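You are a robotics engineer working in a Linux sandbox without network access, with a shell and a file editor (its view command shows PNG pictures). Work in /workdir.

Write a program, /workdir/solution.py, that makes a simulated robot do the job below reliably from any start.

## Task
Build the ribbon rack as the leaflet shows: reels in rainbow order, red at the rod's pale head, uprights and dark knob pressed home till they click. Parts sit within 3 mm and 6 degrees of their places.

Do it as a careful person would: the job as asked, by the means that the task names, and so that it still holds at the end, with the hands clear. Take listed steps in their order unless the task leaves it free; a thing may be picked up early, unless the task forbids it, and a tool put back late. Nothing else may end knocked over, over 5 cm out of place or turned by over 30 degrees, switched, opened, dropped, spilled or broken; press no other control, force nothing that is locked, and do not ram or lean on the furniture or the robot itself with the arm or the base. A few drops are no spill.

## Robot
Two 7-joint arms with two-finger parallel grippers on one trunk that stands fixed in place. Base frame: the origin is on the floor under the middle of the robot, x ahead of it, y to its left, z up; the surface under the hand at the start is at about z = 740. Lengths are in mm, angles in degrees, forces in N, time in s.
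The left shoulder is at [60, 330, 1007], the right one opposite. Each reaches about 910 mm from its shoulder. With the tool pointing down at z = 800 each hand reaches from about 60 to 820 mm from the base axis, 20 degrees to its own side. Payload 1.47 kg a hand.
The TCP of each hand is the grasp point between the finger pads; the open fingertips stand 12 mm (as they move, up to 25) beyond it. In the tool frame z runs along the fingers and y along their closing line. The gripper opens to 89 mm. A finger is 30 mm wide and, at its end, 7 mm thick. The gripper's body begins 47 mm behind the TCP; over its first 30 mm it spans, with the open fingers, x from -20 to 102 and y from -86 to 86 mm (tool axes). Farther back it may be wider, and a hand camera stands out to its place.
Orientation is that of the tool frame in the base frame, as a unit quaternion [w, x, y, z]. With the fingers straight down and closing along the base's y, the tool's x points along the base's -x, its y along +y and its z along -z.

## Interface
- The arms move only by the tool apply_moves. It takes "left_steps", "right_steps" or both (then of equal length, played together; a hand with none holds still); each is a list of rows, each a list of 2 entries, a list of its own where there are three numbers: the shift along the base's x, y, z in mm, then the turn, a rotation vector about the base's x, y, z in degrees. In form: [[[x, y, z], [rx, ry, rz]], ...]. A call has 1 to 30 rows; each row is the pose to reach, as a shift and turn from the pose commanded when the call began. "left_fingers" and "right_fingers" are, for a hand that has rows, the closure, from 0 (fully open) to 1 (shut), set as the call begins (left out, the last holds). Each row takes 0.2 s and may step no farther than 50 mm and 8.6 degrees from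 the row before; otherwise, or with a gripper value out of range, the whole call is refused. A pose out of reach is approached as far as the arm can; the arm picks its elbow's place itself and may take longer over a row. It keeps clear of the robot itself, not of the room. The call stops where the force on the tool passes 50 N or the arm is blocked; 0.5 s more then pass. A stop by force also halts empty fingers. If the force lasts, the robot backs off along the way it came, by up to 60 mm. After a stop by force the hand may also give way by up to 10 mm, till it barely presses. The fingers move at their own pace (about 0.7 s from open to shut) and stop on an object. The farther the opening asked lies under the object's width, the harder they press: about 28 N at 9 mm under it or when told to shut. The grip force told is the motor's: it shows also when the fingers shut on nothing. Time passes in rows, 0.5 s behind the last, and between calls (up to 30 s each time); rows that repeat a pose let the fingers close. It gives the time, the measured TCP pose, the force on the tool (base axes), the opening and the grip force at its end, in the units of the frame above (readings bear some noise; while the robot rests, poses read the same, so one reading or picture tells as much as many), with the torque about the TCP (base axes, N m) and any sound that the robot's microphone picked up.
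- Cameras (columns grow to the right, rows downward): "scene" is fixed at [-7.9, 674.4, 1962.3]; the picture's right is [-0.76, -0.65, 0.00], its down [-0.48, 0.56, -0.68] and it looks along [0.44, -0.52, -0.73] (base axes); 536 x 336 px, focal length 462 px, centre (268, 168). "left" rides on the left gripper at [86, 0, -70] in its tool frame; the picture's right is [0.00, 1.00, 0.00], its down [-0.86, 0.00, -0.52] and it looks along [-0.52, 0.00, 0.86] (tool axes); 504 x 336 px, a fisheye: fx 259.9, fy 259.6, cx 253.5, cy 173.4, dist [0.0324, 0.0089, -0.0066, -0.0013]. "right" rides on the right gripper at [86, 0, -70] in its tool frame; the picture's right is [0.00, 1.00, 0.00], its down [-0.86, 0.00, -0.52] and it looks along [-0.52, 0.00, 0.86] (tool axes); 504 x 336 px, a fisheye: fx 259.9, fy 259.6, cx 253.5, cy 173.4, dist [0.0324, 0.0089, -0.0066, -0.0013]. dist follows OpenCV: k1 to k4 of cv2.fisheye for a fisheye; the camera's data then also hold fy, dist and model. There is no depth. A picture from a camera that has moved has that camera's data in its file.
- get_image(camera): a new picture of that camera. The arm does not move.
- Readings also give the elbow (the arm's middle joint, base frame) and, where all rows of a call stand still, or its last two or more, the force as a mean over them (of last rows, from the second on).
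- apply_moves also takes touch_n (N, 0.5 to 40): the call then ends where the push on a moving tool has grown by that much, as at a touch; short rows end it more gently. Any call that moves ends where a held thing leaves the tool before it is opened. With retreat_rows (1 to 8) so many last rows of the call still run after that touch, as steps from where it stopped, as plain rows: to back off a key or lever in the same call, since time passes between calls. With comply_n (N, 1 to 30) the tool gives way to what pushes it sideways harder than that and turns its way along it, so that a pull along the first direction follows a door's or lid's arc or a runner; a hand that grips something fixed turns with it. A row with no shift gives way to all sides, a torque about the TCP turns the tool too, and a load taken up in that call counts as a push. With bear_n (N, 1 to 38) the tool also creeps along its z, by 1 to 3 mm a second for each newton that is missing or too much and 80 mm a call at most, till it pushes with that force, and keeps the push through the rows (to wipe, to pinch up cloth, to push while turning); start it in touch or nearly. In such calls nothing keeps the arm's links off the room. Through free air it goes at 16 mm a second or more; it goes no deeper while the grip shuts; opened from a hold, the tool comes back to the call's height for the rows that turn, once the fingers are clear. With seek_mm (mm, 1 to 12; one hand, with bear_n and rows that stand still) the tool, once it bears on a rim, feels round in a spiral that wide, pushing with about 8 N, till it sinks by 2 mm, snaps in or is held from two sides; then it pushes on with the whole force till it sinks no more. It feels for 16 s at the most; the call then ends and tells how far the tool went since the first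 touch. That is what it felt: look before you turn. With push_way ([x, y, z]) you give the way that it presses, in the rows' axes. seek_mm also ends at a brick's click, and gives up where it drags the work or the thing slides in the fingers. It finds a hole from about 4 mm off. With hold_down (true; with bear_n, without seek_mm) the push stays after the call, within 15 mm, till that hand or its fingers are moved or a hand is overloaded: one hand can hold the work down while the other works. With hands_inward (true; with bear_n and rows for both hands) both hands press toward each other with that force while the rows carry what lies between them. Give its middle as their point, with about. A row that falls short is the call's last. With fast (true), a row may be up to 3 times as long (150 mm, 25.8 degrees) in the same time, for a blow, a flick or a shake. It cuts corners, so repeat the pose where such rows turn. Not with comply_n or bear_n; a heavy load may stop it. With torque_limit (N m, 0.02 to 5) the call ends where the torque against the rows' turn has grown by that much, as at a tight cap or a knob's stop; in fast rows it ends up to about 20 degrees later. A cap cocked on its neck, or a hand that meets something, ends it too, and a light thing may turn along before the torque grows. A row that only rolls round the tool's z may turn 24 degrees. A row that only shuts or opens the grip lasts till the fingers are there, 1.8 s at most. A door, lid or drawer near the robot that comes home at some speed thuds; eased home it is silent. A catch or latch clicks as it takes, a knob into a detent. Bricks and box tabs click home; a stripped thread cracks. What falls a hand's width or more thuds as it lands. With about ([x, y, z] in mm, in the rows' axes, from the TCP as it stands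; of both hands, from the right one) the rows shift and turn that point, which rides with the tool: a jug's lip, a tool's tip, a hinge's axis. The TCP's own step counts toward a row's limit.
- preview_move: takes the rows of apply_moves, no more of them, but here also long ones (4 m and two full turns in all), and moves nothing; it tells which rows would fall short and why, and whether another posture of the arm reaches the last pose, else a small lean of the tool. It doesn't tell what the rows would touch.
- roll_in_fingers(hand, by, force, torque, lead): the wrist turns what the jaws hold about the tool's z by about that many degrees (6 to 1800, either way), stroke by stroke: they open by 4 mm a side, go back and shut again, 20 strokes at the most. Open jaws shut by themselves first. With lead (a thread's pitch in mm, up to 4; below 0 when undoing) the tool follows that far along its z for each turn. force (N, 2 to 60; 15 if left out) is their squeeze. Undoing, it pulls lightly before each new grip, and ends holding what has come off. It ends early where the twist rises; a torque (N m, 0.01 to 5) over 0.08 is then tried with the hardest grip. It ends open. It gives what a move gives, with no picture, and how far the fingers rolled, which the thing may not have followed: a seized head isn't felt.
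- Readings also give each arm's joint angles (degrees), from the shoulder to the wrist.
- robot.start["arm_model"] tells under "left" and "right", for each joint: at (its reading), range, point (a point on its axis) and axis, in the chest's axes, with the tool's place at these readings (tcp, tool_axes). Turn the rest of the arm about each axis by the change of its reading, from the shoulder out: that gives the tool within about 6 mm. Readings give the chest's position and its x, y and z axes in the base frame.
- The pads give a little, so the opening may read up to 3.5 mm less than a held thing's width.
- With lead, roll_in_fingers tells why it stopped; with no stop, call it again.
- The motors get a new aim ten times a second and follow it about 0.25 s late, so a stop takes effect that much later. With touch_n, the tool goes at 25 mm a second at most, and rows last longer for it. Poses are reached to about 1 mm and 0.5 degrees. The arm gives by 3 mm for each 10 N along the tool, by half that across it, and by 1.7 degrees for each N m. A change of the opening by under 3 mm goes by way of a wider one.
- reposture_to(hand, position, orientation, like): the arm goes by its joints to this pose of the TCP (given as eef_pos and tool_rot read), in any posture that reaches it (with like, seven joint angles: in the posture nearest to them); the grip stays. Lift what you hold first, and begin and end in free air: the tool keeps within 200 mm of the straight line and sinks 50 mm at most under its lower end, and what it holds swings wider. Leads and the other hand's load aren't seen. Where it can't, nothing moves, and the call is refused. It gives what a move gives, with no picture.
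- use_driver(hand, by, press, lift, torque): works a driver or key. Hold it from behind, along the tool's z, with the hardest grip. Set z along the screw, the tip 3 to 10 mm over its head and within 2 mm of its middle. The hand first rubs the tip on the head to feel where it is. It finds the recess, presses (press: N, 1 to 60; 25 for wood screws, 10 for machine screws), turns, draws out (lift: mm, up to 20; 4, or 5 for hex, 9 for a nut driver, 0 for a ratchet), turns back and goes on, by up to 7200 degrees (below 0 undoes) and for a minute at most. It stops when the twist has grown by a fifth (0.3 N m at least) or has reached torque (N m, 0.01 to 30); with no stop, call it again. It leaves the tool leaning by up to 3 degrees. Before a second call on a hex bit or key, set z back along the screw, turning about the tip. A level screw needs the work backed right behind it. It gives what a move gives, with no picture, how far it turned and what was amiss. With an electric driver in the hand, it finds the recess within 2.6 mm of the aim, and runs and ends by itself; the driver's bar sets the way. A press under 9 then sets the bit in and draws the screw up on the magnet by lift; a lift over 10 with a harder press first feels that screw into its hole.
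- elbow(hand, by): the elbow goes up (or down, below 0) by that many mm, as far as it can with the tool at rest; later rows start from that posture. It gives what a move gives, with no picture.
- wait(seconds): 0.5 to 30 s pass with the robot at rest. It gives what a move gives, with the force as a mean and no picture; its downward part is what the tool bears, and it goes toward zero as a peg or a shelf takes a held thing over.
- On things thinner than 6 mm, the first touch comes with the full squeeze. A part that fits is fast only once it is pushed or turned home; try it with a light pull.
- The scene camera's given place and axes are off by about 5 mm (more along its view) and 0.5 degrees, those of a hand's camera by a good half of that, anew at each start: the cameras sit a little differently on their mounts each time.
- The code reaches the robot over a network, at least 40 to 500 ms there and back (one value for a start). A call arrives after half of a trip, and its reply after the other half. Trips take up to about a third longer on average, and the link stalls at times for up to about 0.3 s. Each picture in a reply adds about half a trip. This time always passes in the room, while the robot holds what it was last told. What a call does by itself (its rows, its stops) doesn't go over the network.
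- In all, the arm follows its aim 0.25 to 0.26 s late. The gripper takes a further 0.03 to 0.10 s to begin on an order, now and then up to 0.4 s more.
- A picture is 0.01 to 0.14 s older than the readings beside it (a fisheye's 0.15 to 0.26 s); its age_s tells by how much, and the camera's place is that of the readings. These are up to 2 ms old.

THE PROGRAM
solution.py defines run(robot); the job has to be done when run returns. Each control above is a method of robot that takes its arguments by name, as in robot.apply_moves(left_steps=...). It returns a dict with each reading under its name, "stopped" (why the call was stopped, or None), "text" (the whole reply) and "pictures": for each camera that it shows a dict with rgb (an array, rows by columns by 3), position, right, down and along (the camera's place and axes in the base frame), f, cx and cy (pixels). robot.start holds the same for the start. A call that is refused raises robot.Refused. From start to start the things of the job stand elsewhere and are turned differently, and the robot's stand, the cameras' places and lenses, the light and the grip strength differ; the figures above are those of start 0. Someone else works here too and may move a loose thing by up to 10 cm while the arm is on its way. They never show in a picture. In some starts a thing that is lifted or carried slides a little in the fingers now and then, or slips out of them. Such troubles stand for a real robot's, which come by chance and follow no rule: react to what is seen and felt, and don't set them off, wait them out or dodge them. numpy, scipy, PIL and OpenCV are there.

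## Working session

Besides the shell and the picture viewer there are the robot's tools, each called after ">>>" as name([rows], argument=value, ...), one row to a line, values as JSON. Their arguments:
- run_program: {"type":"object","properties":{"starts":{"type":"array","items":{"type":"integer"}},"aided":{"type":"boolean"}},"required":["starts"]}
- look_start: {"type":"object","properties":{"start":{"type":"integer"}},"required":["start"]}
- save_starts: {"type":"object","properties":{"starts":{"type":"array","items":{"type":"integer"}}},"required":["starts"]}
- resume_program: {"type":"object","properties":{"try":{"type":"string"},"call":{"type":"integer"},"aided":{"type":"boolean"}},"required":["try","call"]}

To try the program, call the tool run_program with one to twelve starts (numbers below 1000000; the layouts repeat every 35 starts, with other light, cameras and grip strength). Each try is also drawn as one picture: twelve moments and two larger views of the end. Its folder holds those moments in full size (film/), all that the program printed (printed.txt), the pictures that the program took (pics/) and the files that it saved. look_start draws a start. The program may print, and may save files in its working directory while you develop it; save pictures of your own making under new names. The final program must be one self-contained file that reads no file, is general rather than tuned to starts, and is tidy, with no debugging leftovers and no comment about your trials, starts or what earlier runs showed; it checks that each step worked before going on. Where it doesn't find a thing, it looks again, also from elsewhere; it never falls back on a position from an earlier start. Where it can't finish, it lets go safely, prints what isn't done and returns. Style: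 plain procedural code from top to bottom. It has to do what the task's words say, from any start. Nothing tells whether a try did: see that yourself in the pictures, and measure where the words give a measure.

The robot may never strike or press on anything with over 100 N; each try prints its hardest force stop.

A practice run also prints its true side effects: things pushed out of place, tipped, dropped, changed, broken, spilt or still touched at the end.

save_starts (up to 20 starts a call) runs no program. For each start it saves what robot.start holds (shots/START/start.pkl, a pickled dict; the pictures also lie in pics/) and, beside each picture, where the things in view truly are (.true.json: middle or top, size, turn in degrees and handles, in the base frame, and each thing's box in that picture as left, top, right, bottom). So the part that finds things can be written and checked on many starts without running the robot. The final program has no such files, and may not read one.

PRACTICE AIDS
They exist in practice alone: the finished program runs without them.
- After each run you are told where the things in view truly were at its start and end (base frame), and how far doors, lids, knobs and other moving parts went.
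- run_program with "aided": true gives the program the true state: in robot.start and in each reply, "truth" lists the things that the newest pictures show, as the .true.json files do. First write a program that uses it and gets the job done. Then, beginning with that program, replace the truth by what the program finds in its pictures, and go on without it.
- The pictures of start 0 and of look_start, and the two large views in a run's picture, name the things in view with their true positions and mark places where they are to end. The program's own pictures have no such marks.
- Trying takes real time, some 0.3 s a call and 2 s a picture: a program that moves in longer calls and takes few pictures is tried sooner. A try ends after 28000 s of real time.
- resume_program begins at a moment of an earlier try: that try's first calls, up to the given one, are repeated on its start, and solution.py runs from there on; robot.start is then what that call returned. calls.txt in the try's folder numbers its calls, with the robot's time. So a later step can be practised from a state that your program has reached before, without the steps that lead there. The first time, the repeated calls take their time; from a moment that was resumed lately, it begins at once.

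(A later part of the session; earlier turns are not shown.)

```bash
cd /workdir && sed -n 420,860p solution.py
```

```text
            misses.append(miss)
            weights.append(weight)
        rows, misses, weights = map(np.concatenate, (rows, misses, weights))
        step = np.zeros(12)
        for spread in (reach, reach / 2, reach / 4, reach / 5):
            trust = rows.T * weights / (1 + ((misses - rows @ step) / spread) ** 2) ** 2
            step = np.linalg.solve(trust @ rows + np.diag(stiffness), trust @ misses - stiffness * moved)
        moved += step
        item["T"] = item["T"] @ pivot @ pose(step[:3], twist(step[3:6])) @ inverse(pivot)
        if calibrate:
            hand["mount"] = hand["mount"] @ pose(step[6:9], twist(step[9:]))


def edge_score(views, item, without=()):
    """The share of a thing's visible edges, of every direction, that the pictures show where they belong."""
    matches = [match_edges(view, item, neighbours(item, without), 2) for view in views]
    rates, misses, weights = (np.concatenate([match[k] for match in matches]) for k in (1, 2, 3))
    telling = unit(rates @ item["T"][:3, :3]) ** 2
    good = weights * np.exp(-0.5 * (misses / 0.6) ** 2)
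    overall = good.sum() / (len(misses) + 10)
    return float(((good @ telling + 3 * overall) / (telling.sum(0) + 3)).min() + overall) / 2


def colour_score(view, item, without=()):
    """How well a thing's outline covers its colour, and the shift across the view that would improve on it."""
    low, high = bounds(item["solids"])
    corners = np.stack(np.meshgrid(*np.c_[low - 8, (low + high) / 2, high + 8]), -1).reshape(-1, 3)
    corners = np.clip(project(view, carry(item["T"], corners)), 0, view["size"] - 1).astype(int)
    low, high = corners.min(0), corners.max(0) + 1
    stride = 1 + int(np.sqrt(np.prod(high - low)) / 70)
    grid = np.stack(np.meshgrid(*(np.arange(a, b, stride) for a, b in zip(low, high))), -1)
    pixels, eye = grid.reshape(-1, 2), camera(view)[:3, 3]
    rays = rays_of(view, pixels)
    hit = first_hit(eye, rays, [item])
    far = length(item["T"][:3, 3] - eye)
    others = np.minimum(first_hit(eye, rays, neighbours(item, without), 1.0), first_hit(eye, rays, view["hands"], 2.0))
    inside = np.isfinite(hit)
    size = 1 + 2 * int(np.ceil(7 * view["focal"][0] / far / stride))
    around = cv2.dilate(inside.reshape(grid.shape[:2]).astype(np.uint8), np.ones((size, size), np.uint8)).ravel() > 0
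    around &= in_picture(view, pixels) & (others >= hit)
    coloured = around & (tint(view, item["colour"])[pixels[:, 1], pixels[:, 0]] > 0)
    inside &= around
    if inside.sum() < 12 or coloured.sum() < 6:
        return 0.0, np.zeros(3)
    return (inside & coloured).sum() / (inside | coloured).sum(), far * (rays[coloured].mean(0) - rays[inside].mean(0))


def quality(views, item, without=()):
    """How sure it is that the thing is where its pose says, from 0 to 1."""
    return float(np.sqrt(max(colour_score(view, item, without)[0] for view in views) * edge_score(views, item, without)))


def seen_share(view, item, without=()):
    points = carry(item["T"], skin(item["solids"], 12))
    return (in_picture(view, project(view, points)) & in_sight(view, points, neighbours(item, without))).mean()


# ---------------------------------------------------------------- finding things

def ground_height(place):
    """The height of the board or the table under a place."""
    board = WORLD["board"]["T"]
    on_board = (np.abs(carry(inverse(board), place)[:2]) < (360, 160)).all()
    return board[2, 3] - (0 if on_board else BOARD_THICK)


def plan_view(views, colour, height, cell, hidden_by):
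    """A map from above of where that colour is at that height; gives the map and its places."""
    places = np.stack(np.meshgrid(np.arange(-16, 1060, cell), np.arange(-720, 780, cell), height, indexing="ij"), -1)[:, :, 0]
    total, count = np.zeros(places.shape[:2]), np.zeros(places.shape[:2])
    alike = [item for item in hidden_by if item["colour"] == colour or item["kind"] == "walls"]
    for view in views:
        pixels, eye = project(view, places), camera(view)[:3, 3]
        seen = in_picture(view, pixels)
        rays = places[seen] - eye
        seen[seen] = (first_hit(eye, rays, hidden_by + view["hands"], 3.0) > 1) & np.isinf(first_hit(eye, rays, alike, 3.0))
        weight = seen * ((eye[2] - height) / length(places - eye) ** 2) ** 3
        total += weight * sample(tint(view, colour), pixels)
        count += weight
    return (total / (count + 1e-30)).astype(np.float32), places


def likely_places(views, item, stances, hidden_by, count, cell=4.0):
    """The poses, of those stances, whose footprints best fit the colour map."""
    points = skin(item["solids"], cell / 2 if item["kind"] != "board" else cell)
    radius = int(length(points).max() / cell) + 6
    found, maps = [], {}
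    for stance in stances:
        body = carry(stance, points)
        height = 4 * round(0.25 * (0.3 * body[:, 2].min() + 0.7 * body[:, 2].max()))
        if height not in maps:
            maps[height] = plan_view(views, item["colour"], height, cell, hidden_by)
        colours, places = maps[height]
        foot = np.zeros((2 * radius + 1,) * 2, np.uint8)
        foot[tuple((np.round(body[:, :2] / cell).astype(int) + radius).T)] = 1
        foot = cv2.morphologyEx(foot, cv2.MORPH_CLOSE, np.ones((3, 3), np.uint8))
        ring = cv2.dilate(foot, np.ones((9, 9), np.uint8)) - cv2.dilate(foot, np.ones((3, 3), np.uint8))
        scores = cv2.filter2D(colours, -1, foot / foot.sum() - 0.8 * ring / ring.sum(), borderType=cv2.BORDER_CONSTANT)
        peaks = np.argwhere((scores > 0.25) & (scores >= cv2.dilate(scores, np.ones((11, 11), np.uint8))))
        found += [(scores[i, j], shifted(stance, places[i, j] * (1, 1, 0))) for i, j in peaks]
    chosen = []
    for _, T in sorted(found, key=lambda entry: -entry[0]):
        if len(chosen) < count and all(length(T[:3, 3] - other[:3, 3]) > 15 or length(turn_between(T, other)) > 25 for other in chosen):
            chosen.append(T)
    return chosen


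def stances_of(kind):
    """The usual ways, and the other ways, in which a part can lie on a level surface."""
    def all_round(T, step, span=360):
        return [turn(Z, angle) @ T for angle in range(0, span, step)]

    if kind == "reel":
        return [pose((0, 0, 12.5)) @ turn(Y, 90)], all_round(pose((0, 0, 28)), 20, 180)
    if kind == "knob":
        return [pose((0, 0, 9)) @ turn(Y, 90)], all_round(pose((0, 0, 15)), 30)
    if kind == "rod":
        return all_round(pose((0, 0, 14.9)) @ turn(Y, -3.1), 4), []
    if kind == "upright":
        return all_round(pose((0, 0, 6)) @ turn(Y, 90), 12), all_round(pose((0, 0, 21)) @ turn(X, 90), 15)
    return all_round(pose(), 5, 180), []


def settle_fit(views, item, without):
    """Refines a rough pose; tries the tilts that a part may have on the board's edge, too."""
    views = [view for view in views if seen_share(view, item, without) > 0.3]
    if not views:
        return 0.0
    views = sorted(views, key=lambda view: length(camera(view)[:3, 3] - item["T"][:3, 3]))[:3]
    starts = [item["T"]]
    local = carry(inverse(WORLD["board"]["T"]), item["T"][:3, 3])
    tilt, span = {"reel": (14, 30), "knob": (24, 16), "base": (8, 60)}.get(item["kind"], (0, 0))
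    for axis, edge in ((0, 360), (1, 160)):
        if abs(abs(local[axis]) - edge) < span + 5:
            hinge = np.cross(Z, WORLD["board"]["T"][:3, axis] * np.sign(local[axis]))
            place = np.r_[item["T"][:2, 3], item["T"][2, 3] - ground_height(item["T"][:3, 3]) + WORLD["board"]["T"][2, 3] - 3]
            starts.append(pose(place, twist(hinge * tilt) @ item["T"][:3, :3]))
    results = []
    for start in starts:
        item["T"] = start
        for _ in range(3 if item["kind"] in ("reel", "knob") else 0):
            shift, sight = colour_score(views[0], item, without)[1], unit(item["T"][:3, 3] - camera(views[0])[:3, 3])
            item["T"] = shifted(item["T"], shift - sight * shift[2] / min(sight[2], -0.3))
        slack = (10, 10, 10, 6, 6, 6) if len(views) > 1 or len(starts) > 1 else (5, 5, 5, 1, 1, 1)
        if item["kind"] in STANDS and start is starts[0]:
            slack = LEVEL
        fit(views, item, slack, (4, 3, 2, 1.5, 1.5) if item["kind"] in ("reel", "knob") else (8, 6, 4, 3, 2, 1.5), without)
        results.append((quality(views, item, without), item["T"]))
    score, item["T"] = max(results, key=lambda result: result[0])
    return score


def search(views, name, kind, colour=None, least=0.5):
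    """Looks for a loose part all over the table, first lying as it usually does; gives its thing, or None."""
    hidden_by = [other for key, other in WORLD.items()
                 if key != name and not other.get("lost") and other["kind"] not in ("board", "table", "heap")]
    item = thing(kind, pose(), colour)
    level = WORLD["board"]["T"][2, 3]
    best = (least, None)
    for doubt, stances in zip((0, 0.08), stances_of(kind)):
        for T in likely_places(views[:2], item, [shifted(T, Z * level) for T in stances], hidden_by, 4, 4.0 if kind == "base" else 3.0):
            item["T"] = shifted(T, Z * (ground_height(T[:3, 3]) - level))
            best = max(best, (settle_fit(views, item, [name]) - doubt, item["T"]), key=lambda result: result[0])
            if best[0] > 0.7:
                break
        if best[0] > 0.7:
            break
    return None if best[1] is None else thing(kind, best[1], colour)


def whereabouts(views, name):
    """Places at any height, the likeliest first, that show the part's colour where no known thing accounts for it."""
    item = WORLD[name]
    known = [other for other in WORLD.values() if other is not item and not other.get("lost") and other["kind"] not in ("board", "table")]
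    alike = [other for other in known if other["colour"] in (item["colour"], "any") or other["kind"] == "walls"]
    cells = np.stack(np.meshgrid(np.arange(-16, 1000, 8), np.arange(-720, 780, 8), TABLE_Z + np.arange(6, 135, 8), indexing="ij"), -1)
    points = cells.reshape(-1, 3)
    pixels = [project(view, points) for view in views]
    coloured = [in_picture(view, at) & (sample(tint(view, item["colour"]), at.reshape(len(cells), -1, 2)).ravel() > 0.5)
                for view, at in zip(views, pixels)]
    some = np.flatnonzero(np.any(coloured, 0))
    some = some[(distance(points[some], known, 10.0) > 2) & (distance(points[some], [WORLD["leaflet"]]) > 12)]
    votes = np.zeros(len(points))
    for view, at, colour in zip(views, pixels, coloured):
        eye = camera(view)[:3, 3]
        seen = in_picture(view, at[some]) & in_sight(view, points[some], known)
        own, printed = (np.isfinite(first_hit(eye, points[some] - eye, things, 3.0)) for things in (alike, [WORLD["leaflet"]]))
        votes[some] += seen * np.where(colour[some], ~own * (1 - 0.4 * printed), -1.5)
    votes = ndimage.gaussian_filter(np.maximum(votes, 0).reshape(cells.shape[:3]) ** 2, 1.2) * np.linspace(1, 0.7, cells.shape[2])
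    peaks = (votes > 0.25) & (votes >= ndimage.maximum_filter(votes, 15))
    return list(cells[peaks][np.argsort(-votes[peaks])])


def poses_by_colour(views, name, place):
    """The poses near a place, turned in any way, whose outlines best cover the part's colour."""
    item, chance = WORLD[name], np.random.default_rng(0)
    middle = pose(skin(item["solids"]).mean(0))

    def centred(T):
        for _ in range(2):
            scores, shifts = zip(*(colour_score(view, dict(item, T=T @ inverse(middle)), [name]) for view in views))
            T = shifted(T, 1.4 * np.mean(shifts, 0))
        return np.mean(scores), T

    tries = [centred(pose(place, R)) for R in Rotation.from_quat(chance.normal(size=(120, 4))).as_matrix()]
    tries = sorted(tries, key=lambda entry: -entry[0])[:6]
    for spread in (14, 9, 5):
        tries = [max([entry] + [centred(entry[1] @ turn(way, spread)) for way in chance.normal(size=(6, 3))], key=lambda entry: entry[0])
                 for entry in tries]
    return [T @ flip @ inverse(middle) for _, T in tries for flip in (pose(), turn(Y, 180))]


def set_room(board):
    """The table, the leaflet and the walls go with the board."""
    WORLD["board"] = board
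    for kind in ("table", "leaflet", "walls"):
        WORLD[kind] = thing(kind, board["T"])


def find_board(views):
    board = thing("board", pose())
    stances = [pose((0, 0, TABLE_Z + BOARD_THICK)) @ turn(Z, 90 + angle) for angle in range(-12, 13, 2)]
    best = (0.08, None)
    for board["T"] in likely_places(views, board, stances, [], 2, 6.0):
        fit(views, board, (30, 30, 0.001, 0.001, 0.001, 5), (10, 7, 5, 3, 2))
        best = max(best, (edge_score(views, board), board["T"]), key=lambda result: result[0])
    return None if best[1] is None else thing("board", best[1])


def find_heaps(views):
    """Other things beside the board, such as cloth, as columns that hold all that is coloured there."""
    board = WORLD["board"]["T"]
    known = [item for item in WORLD.values() if item["kind"] not in ("board", "table", "heap")]
    cells = np.stack(np.meshgrid(np.arange(-600, 601, 30), np.arange(-345, 390, 30), np.arange(10, 111, 20), indexing="ij"), -1)
    points = carry(board, cells.reshape(-1, 3))
    filled, looks = distance(points, known, 40.0) > 14, np.zeros(len(points))
    for view in views:
        pixels, eye = project(view, points), camera(view)[:3, 3]
        seen = in_picture(view, pixels) & (first_hit(eye, points - eye, view["hands"], 4.0) > 1)
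        wide = cv2.morphologyEx(tint(view, "any"), cv2.MORPH_CLOSE, np.ones((17, 17), np.uint8))
        filled &= ~seen | (sample(cv2.dilate(wide, np.ones((5, 5), np.uint8)), pixels[None])[0] > 0.5)
        looks += seen & np.isinf(first_hit(eye, points - eye, [item for item in known if item["kind"] != "walls"], 8.0))
    filled = (filled & (looks > 0)).reshape(cells.shape[:3])
    filled &= (np.abs(cells[..., 0]) > 375) & filled[:, :, :1]
    columns = [block((x - 15, x + 15), (y - 15, y + 15), (-10, cells[i, j, filled[i, j], 2].max() + 5))
               for i, j in np.argwhere(filled.any(2)) for x, y in [cells[i, j, 0, :2]]]
    for side in (-1, 1):
        solids = [column for column in columns if column["box"][0, 0] * side > 0]
        if solids:
            WORLD["heap %d" % side] = {"kind": "heap", "T": board, "colour": "any", "solids": solids}


# ---------------------------------------------------------------- the arms' postures

SEEDS = np.array([[swing, 15, -swing / 2, 110, roll, 55, spin]
                  for swing in (-35, 10, 45) for roll, spin in ((-70, -60), (-70, 90), (0, 0), (70, -90), (70, 60))], float)
BALL_RADII = np.array([75, 60, 62, 68, 72, 48, 48, 52, 55, 68, 42, 28.0])


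def arm_pose(hand, joints):
    """The tool's place and axes, and the joints' points and axes, for rows of joint angles."""
    model = ROBOT["model"][hand]
    R = np.tile(ROBOT["chest"][:3, :3], (len(joints), 1, 1))
    shift = np.tile(ROBOT["chest"][:3, 3], (len(joints), 1))
    points, axes = [], []
    for axis, point, angle in zip(unit(np.array(model["axis"])), model["point"], np.radians(joints - model["at"]).T):
        points.append(R @ point + shift)
        axes.append(R @ axis)
        cross = np.cross(np.eye(3), axis)
        R = R @ (np.eye(3) + np.multiply.outer(np.sin(angle), cross) + np.multiply.outer(1 - np.cos(angle), cross @ cross))
        shift = points[-1] - R @ point
    return R @ model["tcp"] + shift, R @ np.array(model["tool_axes"]).T, np.stack(points, 1), np.stack(axes, 1)


def solve_arm(hand, goals, joints, rounds=40):
    """Joint angles that reach the goals, from those given on; and by how much each misses."""
    low, high = np.array(ROBOT["model"][hand]["range"]).T
    for i in range(rounds):
        place, R, points, axes = arm_pose(hand, joints)
        miss = np.c_[(goals[:, :3, 3] - place) / 300, Rotation.from_matrix(goals[:, :3, :3] @ R.transpose(0, 2, 1)).as_rotvec()]
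        rates = np.concatenate([np.cross(axes, place[:, None] - points) / 300, axes], 2)
        damping = np.eye(6) * (1e-2 if i < rounds // 2 else 2e-4)
        step = (rates @ np.linalg.solve(rates.transpose(0, 2, 1) @ rates + damping, miss[..., None]))[..., 0]
        step *= np.minimum(1, 0.35 / (np.abs(step).max(1, keepdims=True) + 1e-9))
        joints = np.clip(joints + np.degrees(step), low + 5, high - 5)
    return joints, 300 * length(miss)


def arm_balls(hand, joints):
    """The middles of the balls that hold the arm from the elbow on, and then the gripper."""
    place, R, points, _ = arm_pose(hand, joints)
    elbow, wrist = points[:, 3], points[:, 5]
    on_tool = [(0, 0, -165), (0, 0, -205), (0, 0, -245), (0, 0, -275), (0, 0, -85), (0, 0, -10), (90, 0, -82)]
    return np.stack([elbow + share * (wrist - elbow) for share in (0, 0.3, 0.55, 0.8, 1)] + [place + R @ point for point in on_tool], 1)


def other_hand(hand):
    return HANDS[hand == "left"]


def obstacles(without=()):
    return [item for name, item in WORLD.items() if name not in without]


def arms_apart(hand, joints, others):
    """The least gap to the other arm in any of its postures (others), for rows of joint angles."""
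    theirs = arm_balls(other_hand(hand), np.array(others))
    apart = length(arm_balls(hand, joints)[:, None, :, None] - theirs[:, None]) - BALL_RADII[:, None] - BALL_RADII
    return apart.min((1, 2, 3))


def arm_room(hand, joints, without, others):
    """The least gap between the arm and the things, or the other arm, for rows of joint angles."""
    balls = arm_balls(hand, joints)[:, :9]
    room = distance(balls.reshape(-1, 3), obstacles(without), 140.0).reshape(-1, 9) - BALL_RADII[:9]
    return np.minimum(room.min(1), arms_apart(hand, joints, others))


def posture_cost(hand, joints, without, others):
    """Low for a high elbow, a bent arm, joints far from their ends and room all round."""
    low, high = np.array(ROBOT["model"][hand]["range"]).T
    spare = np.minimum(joints - low, high - joints)
    points = arm_pose(hand, joints)[2]
    shoulder, elbow, wrist = points[:, 0], points[:, 3], points[:, 5]
    swivel = np.degrees(np.arcsin(np.abs((unit(np.cross(Z, wrist - shoulder)) * unit(np.cross(
        unit(wrist - shoulder), np.cross(elbow - shoulder, unit(wrist - shoulder))))).sum(1)).clip(0, 1)))
    room = arm_room(hand, joints, without, others)
    return (swivel / 12 + (np.maximum(0, 30 - spare) ** 2).sum(1) / 60 + np.maximum(0, 62 - joints[:, 3]) ** 2 / 50
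            + np.maximum(0, joints[:, 3] - 145) / 3 + np.maximum(0, 25 - joints[:, 5]) / 10
            + np.maximum(0, shoulder[:, 2] + 80 - elbow[:, 2]) / 15 + np.abs(joints[:, [2, 4, 6]]).sum(1) / 150
            + np.maximum(0, 40 - room) ** 2 / 100 + 3000 * (room < 0))


def postures(hand, chains, without=(), near=None, alone=False):
    """For each chain of tool poses, the best joint angles along it and their cost; over 1000 where there are none.

    The way from the posture that it is to be near, or else from the present one, counts as a cost.
    The other arm counts as it stands and as it is about to stand; with alone, as if it were parked.
    """
    chains, other = np.array(chains), other_hand(hand)
    others = [ROBOT[other]["home"]] if alone else [joints_of(other), *ROBOT[other]["ahead"]]
    near = joints_of(hand) if near is None else near
    seeds = np.r_[SEEDS, near[None]]
    joints, found, costs = np.tile(seeds, (len(chains), 1)), [], np.zeros(len(chains) * len(seeds))
    for goals in chains.transpose(1, 0, 2, 3):
        joints, miss = solve_arm(hand, np.repeat(goals, len(seeds), 0), joints, 20 if found else 40)
        costs += 2000 * (miss > 1) + length(joints - (found[-1] if found else near)) / 40
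        if (costs < 1000).any():
            costs[costs < 1000] += posture_cost(hand, joints[costs < 1000], without, others) / chains.shape[1]
        found.append(joints)
    best = costs.reshape(len(chains), -1).argmin(1) + len(seeds) * np.arange(len(chains))
    return np.stack(found, 1)[best], costs[best]


def hand_room(tools, gap, without=()):
    """The least gaps of the fingers, and of the rest of the hand, to the things, for tool poses."""
    tools = np.array(tools)
    rooms = []
    for points in (skin(finger_solids(gap), 6), skin(hand_solids(gap), 13)):
        placed = np.einsum("nij,kj->nki", tools[:, :3, :3], points) + tools[:, None, :3, 3]
        rooms.append(distance(placed.reshape(-1, 3), obstacles(without), 30.0).reshape(len(tools), -1).min(1))
    return rooms


# ---------------------------------------------------------------- moving

def call(name, **arguments):
    reply = getattr(ROBOT["link"], name)(**arguments)
    sounds = [line for line in reply["text"].splitlines() if line.startswith("heard")]
    ROBOT["clicks"] += any("snap" in sound or "click" in sound for sound in sounds)
    if "left_eef_pos" in reply:
        ROBOT["readings"] = reply
        for hand in HANDS:
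            if ROBOT[hand]["load"]:
                WORLD[ROBOT[hand]["load"]]["T"] = tool_of(hand) @ ROBOT[hand]["grip"]
    return reply


def reading(hand, what):
    return np.array(ROBOT["readings"][hand + "_" + what], float)


def tool_of(hand):
    return pose(reading(hand, "eef_pos") + ROBOT[hand]["offset"], Rotation.from_quat(np.roll(reading(hand, "tool_rot"), -1)).as_matrix())


def place_of(hand):
    return tool_of(hand)[:3, 3]


def joints_of(hand):
    return reading(hand, "joint angles")


def gap_of(hand):
    return float(reading(hand, "finger_gap"))


def play(hand, rows, gap=None, **options):
    """Sends rows of shifts and turns, and maybe an opening of the fingers, to one hand; gives the reply."""
    options[hand + "_steps"] = np.array(rows).tolist()
    if gap is not None:
        options[hand + "_fingers"] = float(np.clip(1 - gap / OPEN, 0, 1))
    return call("apply_moves", **options)


def move(hand, shift=(0, 0, 0), rotation=(0, 0, 0), stride=30.0, rest=0, **options):
    """Shifts and turns the tool along a straight line; gives the reply."""
    shift, rotation = np.array(shift, float), np.array(rotation, float)
    count = int(np.clip(np.ceil(max(length(shift) / stride, length(rotation) / 6)), 1, 30 - rest))
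    shares = [(i + 1) / count for i in range(count)] + [1] * rest
    reply = play(hand, [(shift * share, rotation * share) for share in shares], **options)
    aim, share = ROBOT[hand]["aim"], 1.0
    if reply["stopped"] and length(shift) > 0:
        share = np.clip((place_of(hand) - aim[:3, 3]) @ shift / (shift @ shift), 0, 1)
    aim = pose(aim[:3, 3] + share * shift, twist(share * rotation) @ aim[:3, :3])
    lost = "bear_n" in options or "measured one" in reply["text"] or length(aim[:3, 3] - place_of(hand)) > 5
    ROBOT[hand]["aim"] = tool_of(hand) if lost else aim
    return reply


def move_to(hand, goal, **options):
    """Moves the tool to a pose; a turn that is within the arm's own error is left out."""
    aim = ROBOT[hand]["aim"]
    rotation = turn_between(aim, goal)
    return move(hand, goal[:3, 3] - aim[:3, 3], rotation * (length(rotation) > 0.3), **options)


def settle(hand, goal, tolerance, free=np.zeros(3)):
    """Corrects the tool's place by its readings; a miss along the free way does not count and is not forced."""
    for _ in range(6):
        miss = goal[:3, 3] - place_of(hand)
        across = miss - free * (miss @ free)
        if length(across) < tolerance:
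            break
        move(hand, 0.7 * (across + free * np.clip(miss @ free, -2, 2)))


def set_fingers(hand, gap):
    move(hand, rest=3, gap=gap)
    return gap_of(hand)
```

```bash
cd /workdir && sed -n 860,1400p solution.py
```

```text
    return gap_of(hand)


def path_room(hand, start, end, without):
    """The least gap round arm, hand and load while the joints turn evenly from start to end."""
    joints = np.linspace(start, end, 16)[1:-1]
    tools = [pose(place, R) for place, R in zip(*arm_pose(hand, joints)[:2])]
    rooms = [arm_room(hand, joints, without, [joints_of(other_hand(hand))]).min(), np.min(hand_room(tools, gap_of(hand), without))]
    load = ROBOT[hand]["load"]
    if load:
        points = carry(ROBOT[hand]["grip"], skin(WORLD[load]["solids"], 15))
        rooms.append(distance(np.concatenate([carry(T, points) for T in tools]), obstacles(without), 30.0).min())
    return min(rooms)


def swing(hand, goal, joints):
    """One move by the joints; tells whether the tool got there."""
    orientation = np.roll(Rotation.from_matrix(goal[:3, :3]).as_quat(), 1)
    try:
        reply = call("reposture_to", hand=hand, position=(goal[:3, 3] - ROBOT[hand]["offset"]).tolist(), orientation=orientation.tolist(), like=joints.tolist())
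    except ROBOT["link"].Refused:
        return False
    arrived = not reply["stopped"] and length(place_of(hand) - goal[:3, 3]) < 5
    ROBOT[hand]["aim"] = goal if arrived else tool_of(hand)
    return arrived


def home_pose(hand):
    """A place for the hand high up on its own side, before the board."""
    side = 1 if hand == "left" else -1
    return shifted(pointing(0, 5), (380, 355 * side, 1050))


def travel(hand, goal, planned=None):
    """Takes the tool through free air to a pose, in the planned posture if that fits."""
    load = ROBOT[hand]["load"]
    without = [load] if load else []
    if planned is not None:
        (joints,), (miss,) = solve_arm(hand, goal[None], planned[None], 20)
    if planned is None or miss > 1:
        ((joints,),), (cost,) = postures(hand, [[goal]], without, alone=not ROBOT[other_hand(hand)]["load"])
        if cost > 1000:
            raise Trouble("the %s hand cannot reach where it has to go" % hand)
        make_way(hand, [joints])
    for _ in range(3):
        now = joints_of(hand)
        for _, route in routes_between(hand, now, goal, joints, without)[:3]:
            if all(swing(hand, stop, way) for stop, way in route):
                return
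            if load and not holding(hand):
                raise Trouble("the %s left the fingers" % load)
            if length(joints_of(hand) - now) > 3:
                break
        else:
            move(hand, Z * 40)
    raise Trouble("the %s hand did not get where it had to go" % hand)


def routes_between(hand, now, goal, joints, without):
    """The direct way and ways over higher stops: for each a cost, and its poses with their joint angles; the best first."""
    enough = 11 if ROBOT[hand]["load"] else 22
    middle = (now + joints) / 2
    place, R = (part[0] for part in arm_pose(hand, middle[None])[:2])
    stops = [pose(place + (-back, 0, up), R) for back, up in ((0, 25), (0, 60), (50, 60), (60, 120), (130, 170))]
    ways, misses = solve_arm(hand, np.array(stops + [home_pose(hand)]), np.array([middle] * 5 + [ROBOT[hand]["home"]]))
    routes = [[(goal, joints)]]
    routes += [[(stop, way), (goal, joints)] for stop, way, miss in zip(stops + [home_pose(hand)], ways, misses) if miss < 1]
    costs = []
    for rank, route in enumerate(routes):
        chain = [now] + [way for _, way in route]
        if costs and min(costs) <= rank:
            costs.append(rank + enough)
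        else:
            costs.append(rank + max(0, *(enough - path_room(hand, a, b, without) for a, b in zip(chain, chain[1:]))))
    return [(costs[i], routes[i]) for i in np.argsort(costs)]


def make_way(hand, joints):
    """Parks the other hand, if it is empty and near these postures of this one."""
    other = other_hand(hand)
    if not ROBOT[other]["load"] and arms_apart(hand, np.array(joints), [joints_of(other)]).min() < 20:
        park(other)


def rise(hand, height):
    """Lifts the tool straight up to that height above the board."""
    up = TABLE_Z + BOARD_THICK + height - place_of(hand)[2]
    if up > 3:
        move(hand, Z * up)


def park(hand):
    """Takes a hand out of the way."""
    ROBOT[hand]["ahead"] = []
    if length(place_of(hand) - home_pose(hand)[:3, 3]) > 20:
        rise(hand, 150)
        travel(hand, home_pose(hand), ROBOT[hand]["home"])


def holding(hand):
    return abs(gap_of(hand) - ROBOT[hand]["width"]) < 5


def look(*hands):
    """Pictures from the cameras of these hands, once the arms have come to rest."""
    call("wait", seconds=0.5)
    views = []
    for hand in hands:
        picture = call("get_image", camera=hand)["pictures"][hand]
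        other = other_hand(hand)
        shapes = [{"T": tool_of(hand), "solids": finger_solids(gap_of(hand)) + hand_solids(gap_of(hand))[:3]},
                  {"T": tool_of(other), "solids": finger_solids(gap_of(other)) + hand_solids(gap_of(other))
                   + [block((-45, 45), (-45, 45), (-320, -150))]}]
        views.append(make_view(hand, picture, shapes))
    return views


def looking_at(place, far, azimuth, tilt, above):
    """The tool pose that has the place so many degrees above the middle of the picture."""
    T = pointing(azimuth, tilt)
    sight = twist(Y * (above - 31.3)) @ Z
    return shifted(T, place - T[:3, :3] @ (np.array([86, 0, -70]) + far * sight))


def aim_camera(hand, place, far, azimuths, tilts, above=0):
    """Turns the camera on a place, from the best of these directions; tells whether the arm reaches one."""
    goals = [looking_at(place, far + more, azimuth, tilt, above) for more in (0, 40) for azimuth in azimuths for tilt in tilts]
    there = any(length(goal[:3, 3] - place_of(hand)) < 15 and length(turn_between(goal, tool_of(hand))) < 5 for goal in goals)
    other = other_hand(hand)
    if there and arms_apart(hand, joints_of(hand)[None], [joints_of(other), *ROBOT[other]["ahead"]])[0] > 15:
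        return True
    joints, costs = postures(hand, [[goal] for goal in goals])
    costs += 0.5 * np.arange(len(goals)) + 2 * np.maximum(0, 28 - np.minimum(*hand_room(goals, gap_of(hand))))
    best = (1000, None)
    for i in np.argsort(costs):
        if costs[i] + 3 < best[0]:
            way_cost = routes_between(hand, joints_of(hand), goals[i], joints[i, 0], [])[0][0]
            best = min(best, (costs[i] + way_cost + 1000 * (way_cost > 24), i), key=lambda option: option[0])
    if best[0] >= 1000:
        return False
    try:
        travel(hand, goals[best[1]], joints[best[1], 0])
    except Trouble:
        return False
    return True


def connect(robot):
    WORLD.clear()
    WORLD["trunk"] = thing("trunk", pose(Z * TABLE_Z))
    start = robot.start
    ROBOT.update(link=robot, readings=start, model=start["arm_model"], clicks=0,
                 chest=pose(start["chest position"], np.array(start["chest axes"]).T))
    for hand in HANDS:
        ROBOT[hand] = {"mount": pose(), "offset": np.zeros(3), "load": None, "grip": None, "width": OPEN, "ahead": [], "home": SEEDS[7]}
        ROBOT[hand]["aim"] = tool_of(hand)
    for hand in HANDS:
        ROBOT[hand]["home"] = postures(hand, [[home_pose(hand)]], near=SEEDS[7])[0][0, 0]



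# ---------------------------------------------------------------- keeping track of the things

def spot(x, up=0.0):
    """A pose on the rod's line of the rack, or above it."""
    return WORLD["base"]["T"] @ pose((x, 0, AXIS_HEIGHT + up))


def on_rack(name):
    """Where a part is, along the rack's axes, from the middle of the rod's line."""
    return carry(inverse(spot(0)), WORLD[name]["T"][:3, 3])


def along_rack():
    return WORLD["base"]["T"][:3, 0]


def in_line(T, x=0.0):
    """Tells whether a pose lies along the rod's line, with the point at its own x between the uprights."""
    T = inverse(spot(0)) @ T
    point = carry(T, x * X)
    return abs(point[0]) < SLOT_X and length(point[1:]) < 4 and abs(T[0, 0]) > np.cos(np.radians(7))


def riders(name):
    return [key for key, item in WORLD.items() if item.get("on") == name]


def relocate(name, T):
    """Gives a thing a new pose; what sits on it goes along."""
    change = T @ inverse(WORLD[name]["T"])
    for key in [name] + riders(name):
        moved = change @ WORLD[key]["T"]
        WORLD[key]["T"] = pose(moved[:3, 3], Rotation.from_matrix(moved[:3, :3]).as_matrix())


def levelled(item):
    """The pose of a thing; set exactly level if one of its axes is all but upright."""
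    T = item["T"]
    axis = T[:3, np.abs(T[2, :3]).argmax()]
    axis = axis * np.sign(axis[2])
    if angle_between(axis, Z) > 3 or item["kind"] in ("rod", "upright"):
        return T
    return pose(T[:3, 3], twist(np.degrees(np.cross(axis, Z))) @ T[:3, :3])


def buried(name, T):
    """Tells whether a part at that pose would lie for a good deal inside other things."""
    points = carry(T, skin(WORLD[name]["solids"], 6))
    solid = [item for key, item in WORLD.items() if key != name and item["kind"] != "heap" and not item.get("lost")]
    if name == "rod" and in_line(T, -ROD_LENGTH):
        return False
    return (distance(points, solid, 10.0) < -2.5).mean() > 0.25 or distance(points.mean(0)[None], solid)[0] < 0


def best_fit(views, name, starts, slack, reaches, enough, about=None):
    """Fits a thing from one pose after another, till a fit is good enough; gives the best and its quality."""
    known, results = WORLD[name]["T"], []
    for start in starts:
        item = dict(WORLD[name], T=start)
        fit(views, item, slack, reaches, [name], about=about)
        score = 0.0 if item.get("lost") and buried(name, item["T"]) else quality(views, item, [name])
        strangeness = 0.002 * min(70, length(item["T"][:3, 3] - known[:3, 3]) + length(turn_between(known, item["T"])))
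        results.append((score - strangeness, score, item["T"]))
        if score > enough:
            break
    _, score, T = max(results, key=lambda result: result[0])
    return T, score


def measure(views, name, slack, shifts=(), least=0.55):
    """Refines the pose of a thing, also from these shifts along its x; tells whether the pictures show it there."""
    starts = [WORLD[name]["T"] @ pose(X * shift) for shift in (0,) + shifts]
    T, score = best_fit(views, name, starts, slack, (4, 3, 2, 1.5) if shifts else (6, 4, 3, 2, 1.5, 1.5), 0.72)
    if score > least:
        relocate(name, T)
    return score > least


def survey_views(hands, outlook):
    """Pictures of the whole table from one of three places; the fourth looks at the table's near edge."""
    ahead, aside, tilt = ((500, 230, 28), (560, 330, 22), (430, 150, 36), (340, 170, 8))[outlook]
    for hand in hands:
        travel(hand, shifted(pointing(0, tilt), (ahead, 20 + aside * (1 if hand == "left" else -1), 1080)))
    return look(*hands)


def views_round(hand, place, far):
    """Up to four pictures of a place by one hand, from the sides that it reaches."""
    side = 1 if hand == "left" else -1
    park(other_hand(hand))
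    radial = heading(place - (60, 330 * side, 0))
    views = []
    for swing, tilts in ((-65, (30, 40)), (0, (5, 15, 25)), (40, (55, 45)), (65, (30, 40)), (50, (0, 10)), (-50, (0, 10)), (0, (-10,))):
        if len(views) < 4 and aim_camera(hand, place, far, (radial + side * swing, radial + 0.8 * side * swing), tilts):
            views += look(hand)
    return views


def calibrate(hand, first):
    """Finds how the hand's camera sits on its mount, from views of the base."""
    views = [first] + views_round(hand, WORLD["base"]["T"][:3, 3] + (-30, 60 if hand == "left" else -60, 20), 260)
    fit(views, WORLD["base"], FREE, (9, 7, 5, 4, 3, 2, 1.5, 1.5), calibrate=True)
    scores = [edge_score([view], WORLD["base"]) for view in views]
    if len(views) < 4 or min(scores) < 0.5:
        ROBOT[hand]["mount"] = pose()
        return None
    return views


def seats_of(name):
    """The thing in which an upright or the rod is handed out, and the poses that it can have there."""
    if name == "rod":
        return "cradle", [WORLD["cradle"]["T"] @ turn(Z, angle) @ pose((80, 0, 25.5)) for angle in (0, 180)]
    return "holder", [WORLD["holder"]["T"] @ pose((-28 if name == "upright 1" else 28, 0, 58))]


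def find_all(views):
    """Finds the parts that are not known yet; tells whether none is missing."""
    loose = [(name, name, None) for name in ("holder", "cradle")] + [(colour, "reel", colour) for colour in RAINBOW]
    for name, kind, colour in loose + [("knob", "knob", None)]:
        item = None if name in WORLD else search(views, name, kind, colour)
        if item:
            WORLD[name] = dict(item, T=levelled(item))
    if not all(name in WORLD for name in RAINBOW + ("holder", "cradle", "knob")):
        return False
    for name in ("upright 1", "upright 2", "rod"):
        stand, seats = seats_of(name)
        options = [dict(thing(name.split()[0], T), on=stand) for T in seats]
        WORLD[name] = max(options, key=lambda item: edge_score(views, item))
    return True


def survey():
    """Calibrates both cameras and finds the board and all parts."""
    seen = {}
    for attempt in range(6):
        views = survey_views(HANDS, attempt % 3)
        board = find_board(views)
        if board:
            set_room(board)
            base = search(views, "base", "base", least=0.25)
            if base:
                WORLD["base"] = base
                for hand, view in zip(HANDS, views):
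                    seen[hand] = seen.get(hand) or calibrate(hand, view)
                if all(seen.values()):
                    break
    else:
        raise Trouble("the board and the base were not found")
    base = dict(WORLD["base"])
    fit(seen["left"], base, FREE, (3, 2, 1.5), ["base"])
    ROBOT["left"]["offset"] = np.clip(WORLD["base"]["T"][:3, 3] - base["T"][:3, 3], -2, 2)
    set_room(find_board(views) or board)
    WORLD["base"]["T"] = levelled(WORLD["base"])
    for attempt in range(1, 5):
        if find_all(views + seen["left"][1:] + seen["right"][1:] if attempt == 1 else views):
            find_heaps(seen["left"] + seen["right"])
            return
        views = survey_views(HANDS, attempt % 3)
    raise Trouble("not all parts were found")


def find_again(views, name):
    """Looks for a thing that has been moved or dropped, lying on the board or the table; tells whether it is found."""
    item, carried = WORLD[name], riders(name)
    aside = {key: WORLD.pop(key) for key in carried}
    found = search(views, name, item["kind"], item["colour"], 0.3 if carried else 0.5)
    WORLD.update(aside)
    if found:
        before = item["T"][:3, 0]

        def agreement(T):
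            relocate(name, T)
            return sum(colour_score(view, WORLD[key])[0] for key in carried for view in views) + T[:3, 0] @ before / 2

        turns = (0, 180) if item["kind"] in STANDS else (0,)
        relocate(name, max((levelled(found) @ turn(Z, angle) for angle in turns), key=agreement))
    return bool(found)


def inspect(views, name, tried):
    """Looks closely at untried places where a lost part seems to be; it may lean or lie on something. Tells whether it is found."""
    def untried(place):
        return all(length(place - other) > 35 for other in tried)

    item = WORLD[name]
    guesses = [item.setdefault("last", item["T"])] + (seats_of(name)[1] if item["kind"] in ("upright", "rod") else [])
    middle, places = skin(item["solids"]).mean(0), list(filter(untried, whereabouts(views, name)))[:2]
    if find_again(views, name):
        guesses.append(item["T"])
        places.insert(0, carry(item["T"], middle))
    places.append(carry(guesses[0], middle))
    item["T"] = pose()
    hands = [hand for hand in HANDS if not ROBOT[hand]["load"]]
    for place in filter(untried, places):
        tried.append(place)
        close = []
        for hand in hands if place[1] > 40 else hands[::-1]:
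            close += views_round(hand, place, 240) if len(close) < 3 else []
        if len(close) > 1:
            starts = [T for T in guesses if length(carry(T, middle) - place) < 110] + poses_by_colour(close, name, place)
            T, score = best_fit(close, name, starts, (8, 8, 8, 8, 8, 8), (8, 6, 4, 3, 2, 1.5), 0.85)
            starts = [T] + [T @ pose(sign * 4 * axis) for axis in (X, Y, Z) for sign in (1, -1)]
            T, score = best_fit(close, name, starts, (8, 8, 8, 8, 8, 8), (4, 3, 2, 1.5, 1.5), 0.75)
            if score > 0.55:
                item["T"] = levelled(dict(item, T=T))
                del item["last"]
                return True
    return False


def take_stock(part):
    """Looks over the table again, from several places if need be, till the base, the part and loosely set reels are found."""
    hands = [hand for hand in HANDS if not ROBOT[hand]["load"]]
    held = [ROBOT[hand]["load"] for hand in HANDS]
    earlier = list(RAINBOW[:RAINBOW.index(part)]) if part in RAINBOW and not any(held) else []
    names = [name for name, item in WORLD.items()
             if name not in held and item["kind"] not in SETTING and (item.get("on") != "base" or name in earlier)]
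    wanted = [name for name in ["base", part] + earlier if name in names]
    if part in wanted and part != "base":
        WORLD[part]["lost"] = True
    views, tried = [], {name: [] for name in wanted if name != "base"}
    for outlook in (0, 3, 1, 2):
        views = survey_views(hands, outlook) + views[:2]
        for name in sorted(names, key=lambda name: (name not in STANDS, name in wanted, name == part)):
            item = WORLD[name]
            clear = [view for view in views if seen_share(view, item) > 0.4]
            if clear and not item.get("lost"):
                item["lost"] = not measure(clear, name, (2, 2, 2, 0.5, 0.5, 0.5), least=0.4)
            if item.get("lost") and (inspect(views, name, tried[name]) if name in tried else find_again(views, name)):
                item["lost"] = False
                if not (name in earlier and in_line(item["T"])):
                    item.pop("on", None)
        if not any(WORLD[name].get("lost") for name in wanted):
            return
    raise Trouble("the %s is nowhere to be seen" % " and ".join(name for name in wanted if WORLD[name].get("lost")))


# ---------------------------------------------------------------- taking and carrying parts

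def grips_of(kind):
    """The ways to hold a part in its place on the rack: tool pose in the part's frame, width, cost.

    The later ones of each kind are for a part that lies in an unusual way. Three kinds are no parts: "row" takes
    two reels where they meet; "head" puts the shut fingertips against the rod's head, and "top" on top of a point.
    """
    def tool(azimuth, tilt, camera_under, place):
        return shifted(pointing(azimuth, tilt, camera_under), place)

    either = (False, True)
    if kind == "base":
        return [(tool(azimuth, tilt, False, (x, 0, 47 + tilt / 8)), 44, tilt / 15 + abs(x) / 8)
                for azimuth in (0, 180) for tilt in (0, 15, 30) for x in (0, -25, 25)]
    if kind == "upright":
        return ([(tool(azimuth, tilt, under, (0, 0, 11 + tilt / 10)), 12, tilt / 15 + 2 * (not under))
                 for azimuth in (90, -90) for tilt in (0, 12, 24) for under in either]
                + [(tool(90 * side, 45, under, (0, -10.5 * side, 10.5)), 12, 25) for side in (-1, 1) for under in either]
                + [(tool(90 + 90 * side, tilt, True, (22.6 * side, 0, z)), 42, 40 + z)
                   for side in (-1, 1) for tilt in (38, 44) for z in (-4, 8)])
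    if kind == "reel":
        return ([(turn(X, lean) @ tool(0, 40, True, (-15.5 - shallow, 0, 8)), 56, abs(lean) / 5 + shallow)
                 for lean in (0, -7, 7, -14, 14) for shallow in (0, 4)]
                + [(tool(0, 0, under, (-5, 0, 14)), 56, 15) for under in either])
    if kind == "knob":
        return ([(turn(X, lean) @ tool(0, 40, True, (-21, 0, 11)), 30, abs(lean) / 10) for lean in (0, -15, 15, -30, 30)]
                + [(tool(0, 0, under, (-8, 0, 17)), 30, 15) for under in either])
    if kind == "row":
        return [(turn(X, lean) @ tool(0, 0, under, (0, 0, 16)), 56, abs(lean) / 5) for lean in (0, -12, 12) for under in either]
    if kind == "top":
        return [(pointing(azimuth, tilt) @ pose((15 * (tilt > 0), 0, -finger_reach(0))), 0, tilt / 5)
                for azimuth in range(0, 360, 30) for tilt in (0, 20, 40)]
    if kind == "head":
        return [(turn(X, lean) @ pointing(180, tilt) @ pose((-15, 0, -finger_reach(0))), 0, abs(lean) / 10 + abs(tilt - 30) / 10)
                for lean in (0, -15, 15, -30, 30) for tilt in (45, 30, 15)]
    return [(turn(X, lean) @ tool(180, tilt, False, (-46, 0, z)), 10, abs(lean) / 10 + abs(tilt - 30) / 10 + z - 13)
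            for lean in (0, -15, 15) for tilt in (45, 30, 15) for z in (13, 19)]


def symmetries_of(kind):
    flips = [pose(), turn(Z, 180)] if kind in ("base", "upright", "reel") else [pose()]
    return [flip @ turn(X, roll) for flip in flips for roll in range(0, 360, 360 if kind in ("base", "upright") else 10)]


def way_out(tool):
    """Up, as nearly as the fingers can go without moving sideways."""
    return unit(Z - tool[:3, 1] * tool[2, 1])


def room_cost(tools, gaps, without):
    """The cost of a tight fit of the hand at these poses; over 1000 where it would hit something other than cloth."""
    soft = [name for name, item in WORLD.items() if item["kind"] == "heap"]
    cost = np.zeros(len(tools))
    for gap in gaps:
        fingers, hand = hand_room(tools, gap, without + soft)
        loose = hand_room(tools, gap, without + soft + ["board", "table", *STANDS])[0]
        cloth = sum(np.maximum(0, 12 - room) for room in hand_room(tools, gap, set(WORLD) - set(soft)))
        cost = np.maximum(cost, 1000 * (np.minimum(fingers, hand - 2) < 0.8) + np.maximum(0, 12 - hand) ** 2 / 8
                          + np.maximum(0, 7 - loose) ** 2 / 3 + np.maximum(0, 2.4 - fingers) * 4 + cloth / 2)
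    return cost


def goal_costs(hand, grips, goals, without):
    """For each grip, the joint angles that hold the part at the goals, and the cost of that."""
    chains = [[goal @ grip for goal in goals] for grip, _, _ in grips]
    joints, costs = postures(hand, chains, without, SEEDS[7], alone=True)
    all_but_base = without + [name for name in WORLD if name != "base"]
    for i, (chain, (_, width, cost)) in enumerate(zip(chains, grips)):
        grazes = hand_room(chain, width, all_but_base)[0].min() < 1.2
        costs[i] += cost + room_cost(chain, [width + 8], without).max() + 1000 * grazes
    return joints, costs


def plan_grasp(name, lies, grips, goals, hands):
    """The best way, if any, to take the part where it lies and bring it to the goals; hands gives each hand's handicap."""
    best = {"cost": 1000}
    for hand, handicap in hands.items():
        if handicap + 5 > best["cost"]:
            continue
        ends, end_costs = goal_costs(hand, grips, goals, [name])
        for k in np.argsort(end_costs):
            if end_costs[k] + handicap + 5 > best["cost"]:
                break
            grip, width, _ = grips[k]
            tools = [lies @ symmetry @ grip for symmetry in symmetries_of(WORLD[name]["kind"])]
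            tools = [tool for tool in tools if tool[2, 2] < -0.3]
            if not tools:
                continue
            costs = np.maximum(room_cost(tools, [width, width + 16], [name]),
                               room_cost([shifted(tool, 25 * way_out(tool)) for tool in tools], [width + 16], [name]))
            chains = [[shifted(tool, 60 * way_out(tool)), tool] for tool, cost in zip(tools, costs) if cost < 1000]
            if chains:
                joints, reach_costs = postures(hand, chains, [name], ends[k, 0], alone=True)
                reach_costs += 3 * (arms_apart(hand, joints[:, 0], [joints_of(other_hand(hand))]) < 20)
                costs = costs[costs < 1000] + reach_costs + end_costs[k] + handicap
                i = costs.argmin()
                if costs[i] < best["cost"]:
                    best = {"cost": costs[i], "hand": hand, "grip": grip, "width": width,
                            "tool": chains[i][1], "joints": joints[i], "ends": ends[k]}
    return best if best["cost"] < 1000 else None


def pick_up(name, plan):
    """Carries out a plan for a grasp; gives the hand that holds the part."""
    hand, grip, width, tool = (plan[key] for key in ("hand", "grip", "width", "tool"))
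    WORLD[name]["T"] = tool @ inverse(grip)
    make_way(hand, [*np.linspace(joints_of(hand), plan["joints"][0], 5)[1:],
                    *np.linspace(plan["joints"][1], plan["ends"][0], 5), *plan["ends"]])
    travel(hand, shifted(tool, 60 * way_out(tool)), plan["joints"][0])
    set_fingers(hand, width + 16)
    slack = (5, 5, 5, 0.3, 0.3, 2 if name in ("rod", "base") else 0.3)
    if not measure(look(hand), name, slack, least=0.38 if name == "knob" else 0.5):
        raise Trouble("the %s is not where it was" % name)
    tool = WORLD[name]["T"] @ grip
    move_to(hand, shifted(tool, 30 * way_out(tool)))
    move_to(hand, shifted(tool, 1.5 * way_out(tool)), touch_n=6)
    if length(place_of(hand) - tool[:3, 3]) > 6:
        raise Trouble("the fingers met something on the way to the %s" % name)
    settle(hand, tool, 1.3)
    if abs(set_fingers(hand, max(0, width - 14)) - width + 1) > 3.5:
        raise Trouble("the fingers missed the %s" % name)
    held = inverse(tool_of(hand)) @ WORLD[name]["T"]
    held[1, 3] = inverse(grip)[1, 3]    # the fingers bring the part to their middle
    ROBOT[hand].update(load=name, grip=held, width=gap_of(hand), origin=(WORLD[name]["T"], WORLD[name].pop("on", None)))
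    move(hand, 85 * way_out(tool), stride=15)
    check_hold(hand)
    ROBOT[hand]["ahead"] = list(plan["ends"])
    return hand


def free_places(name, stances, near):
    """Poses on the board where the thing has room, the best first, each with a cost for crowding and for distance."""
    board, points, found = WORLD["board"]["T"], skin(WORLD[name]["solids"], 15), []
    others = obstacles([name, "board", "table"])
    for stance in stances:
        for x in range(-200, 201, 20):
            for y in range(-100, 121, 20):
                T = board @ pose((x, y, 0)) @ stance
                placed = carry(T, points)
                room = distance(placed, others, 40.0).min()
                if room > 12 and (np.abs(carry(inverse(board), placed)[:, :2]) < (355, 165)).all():
```

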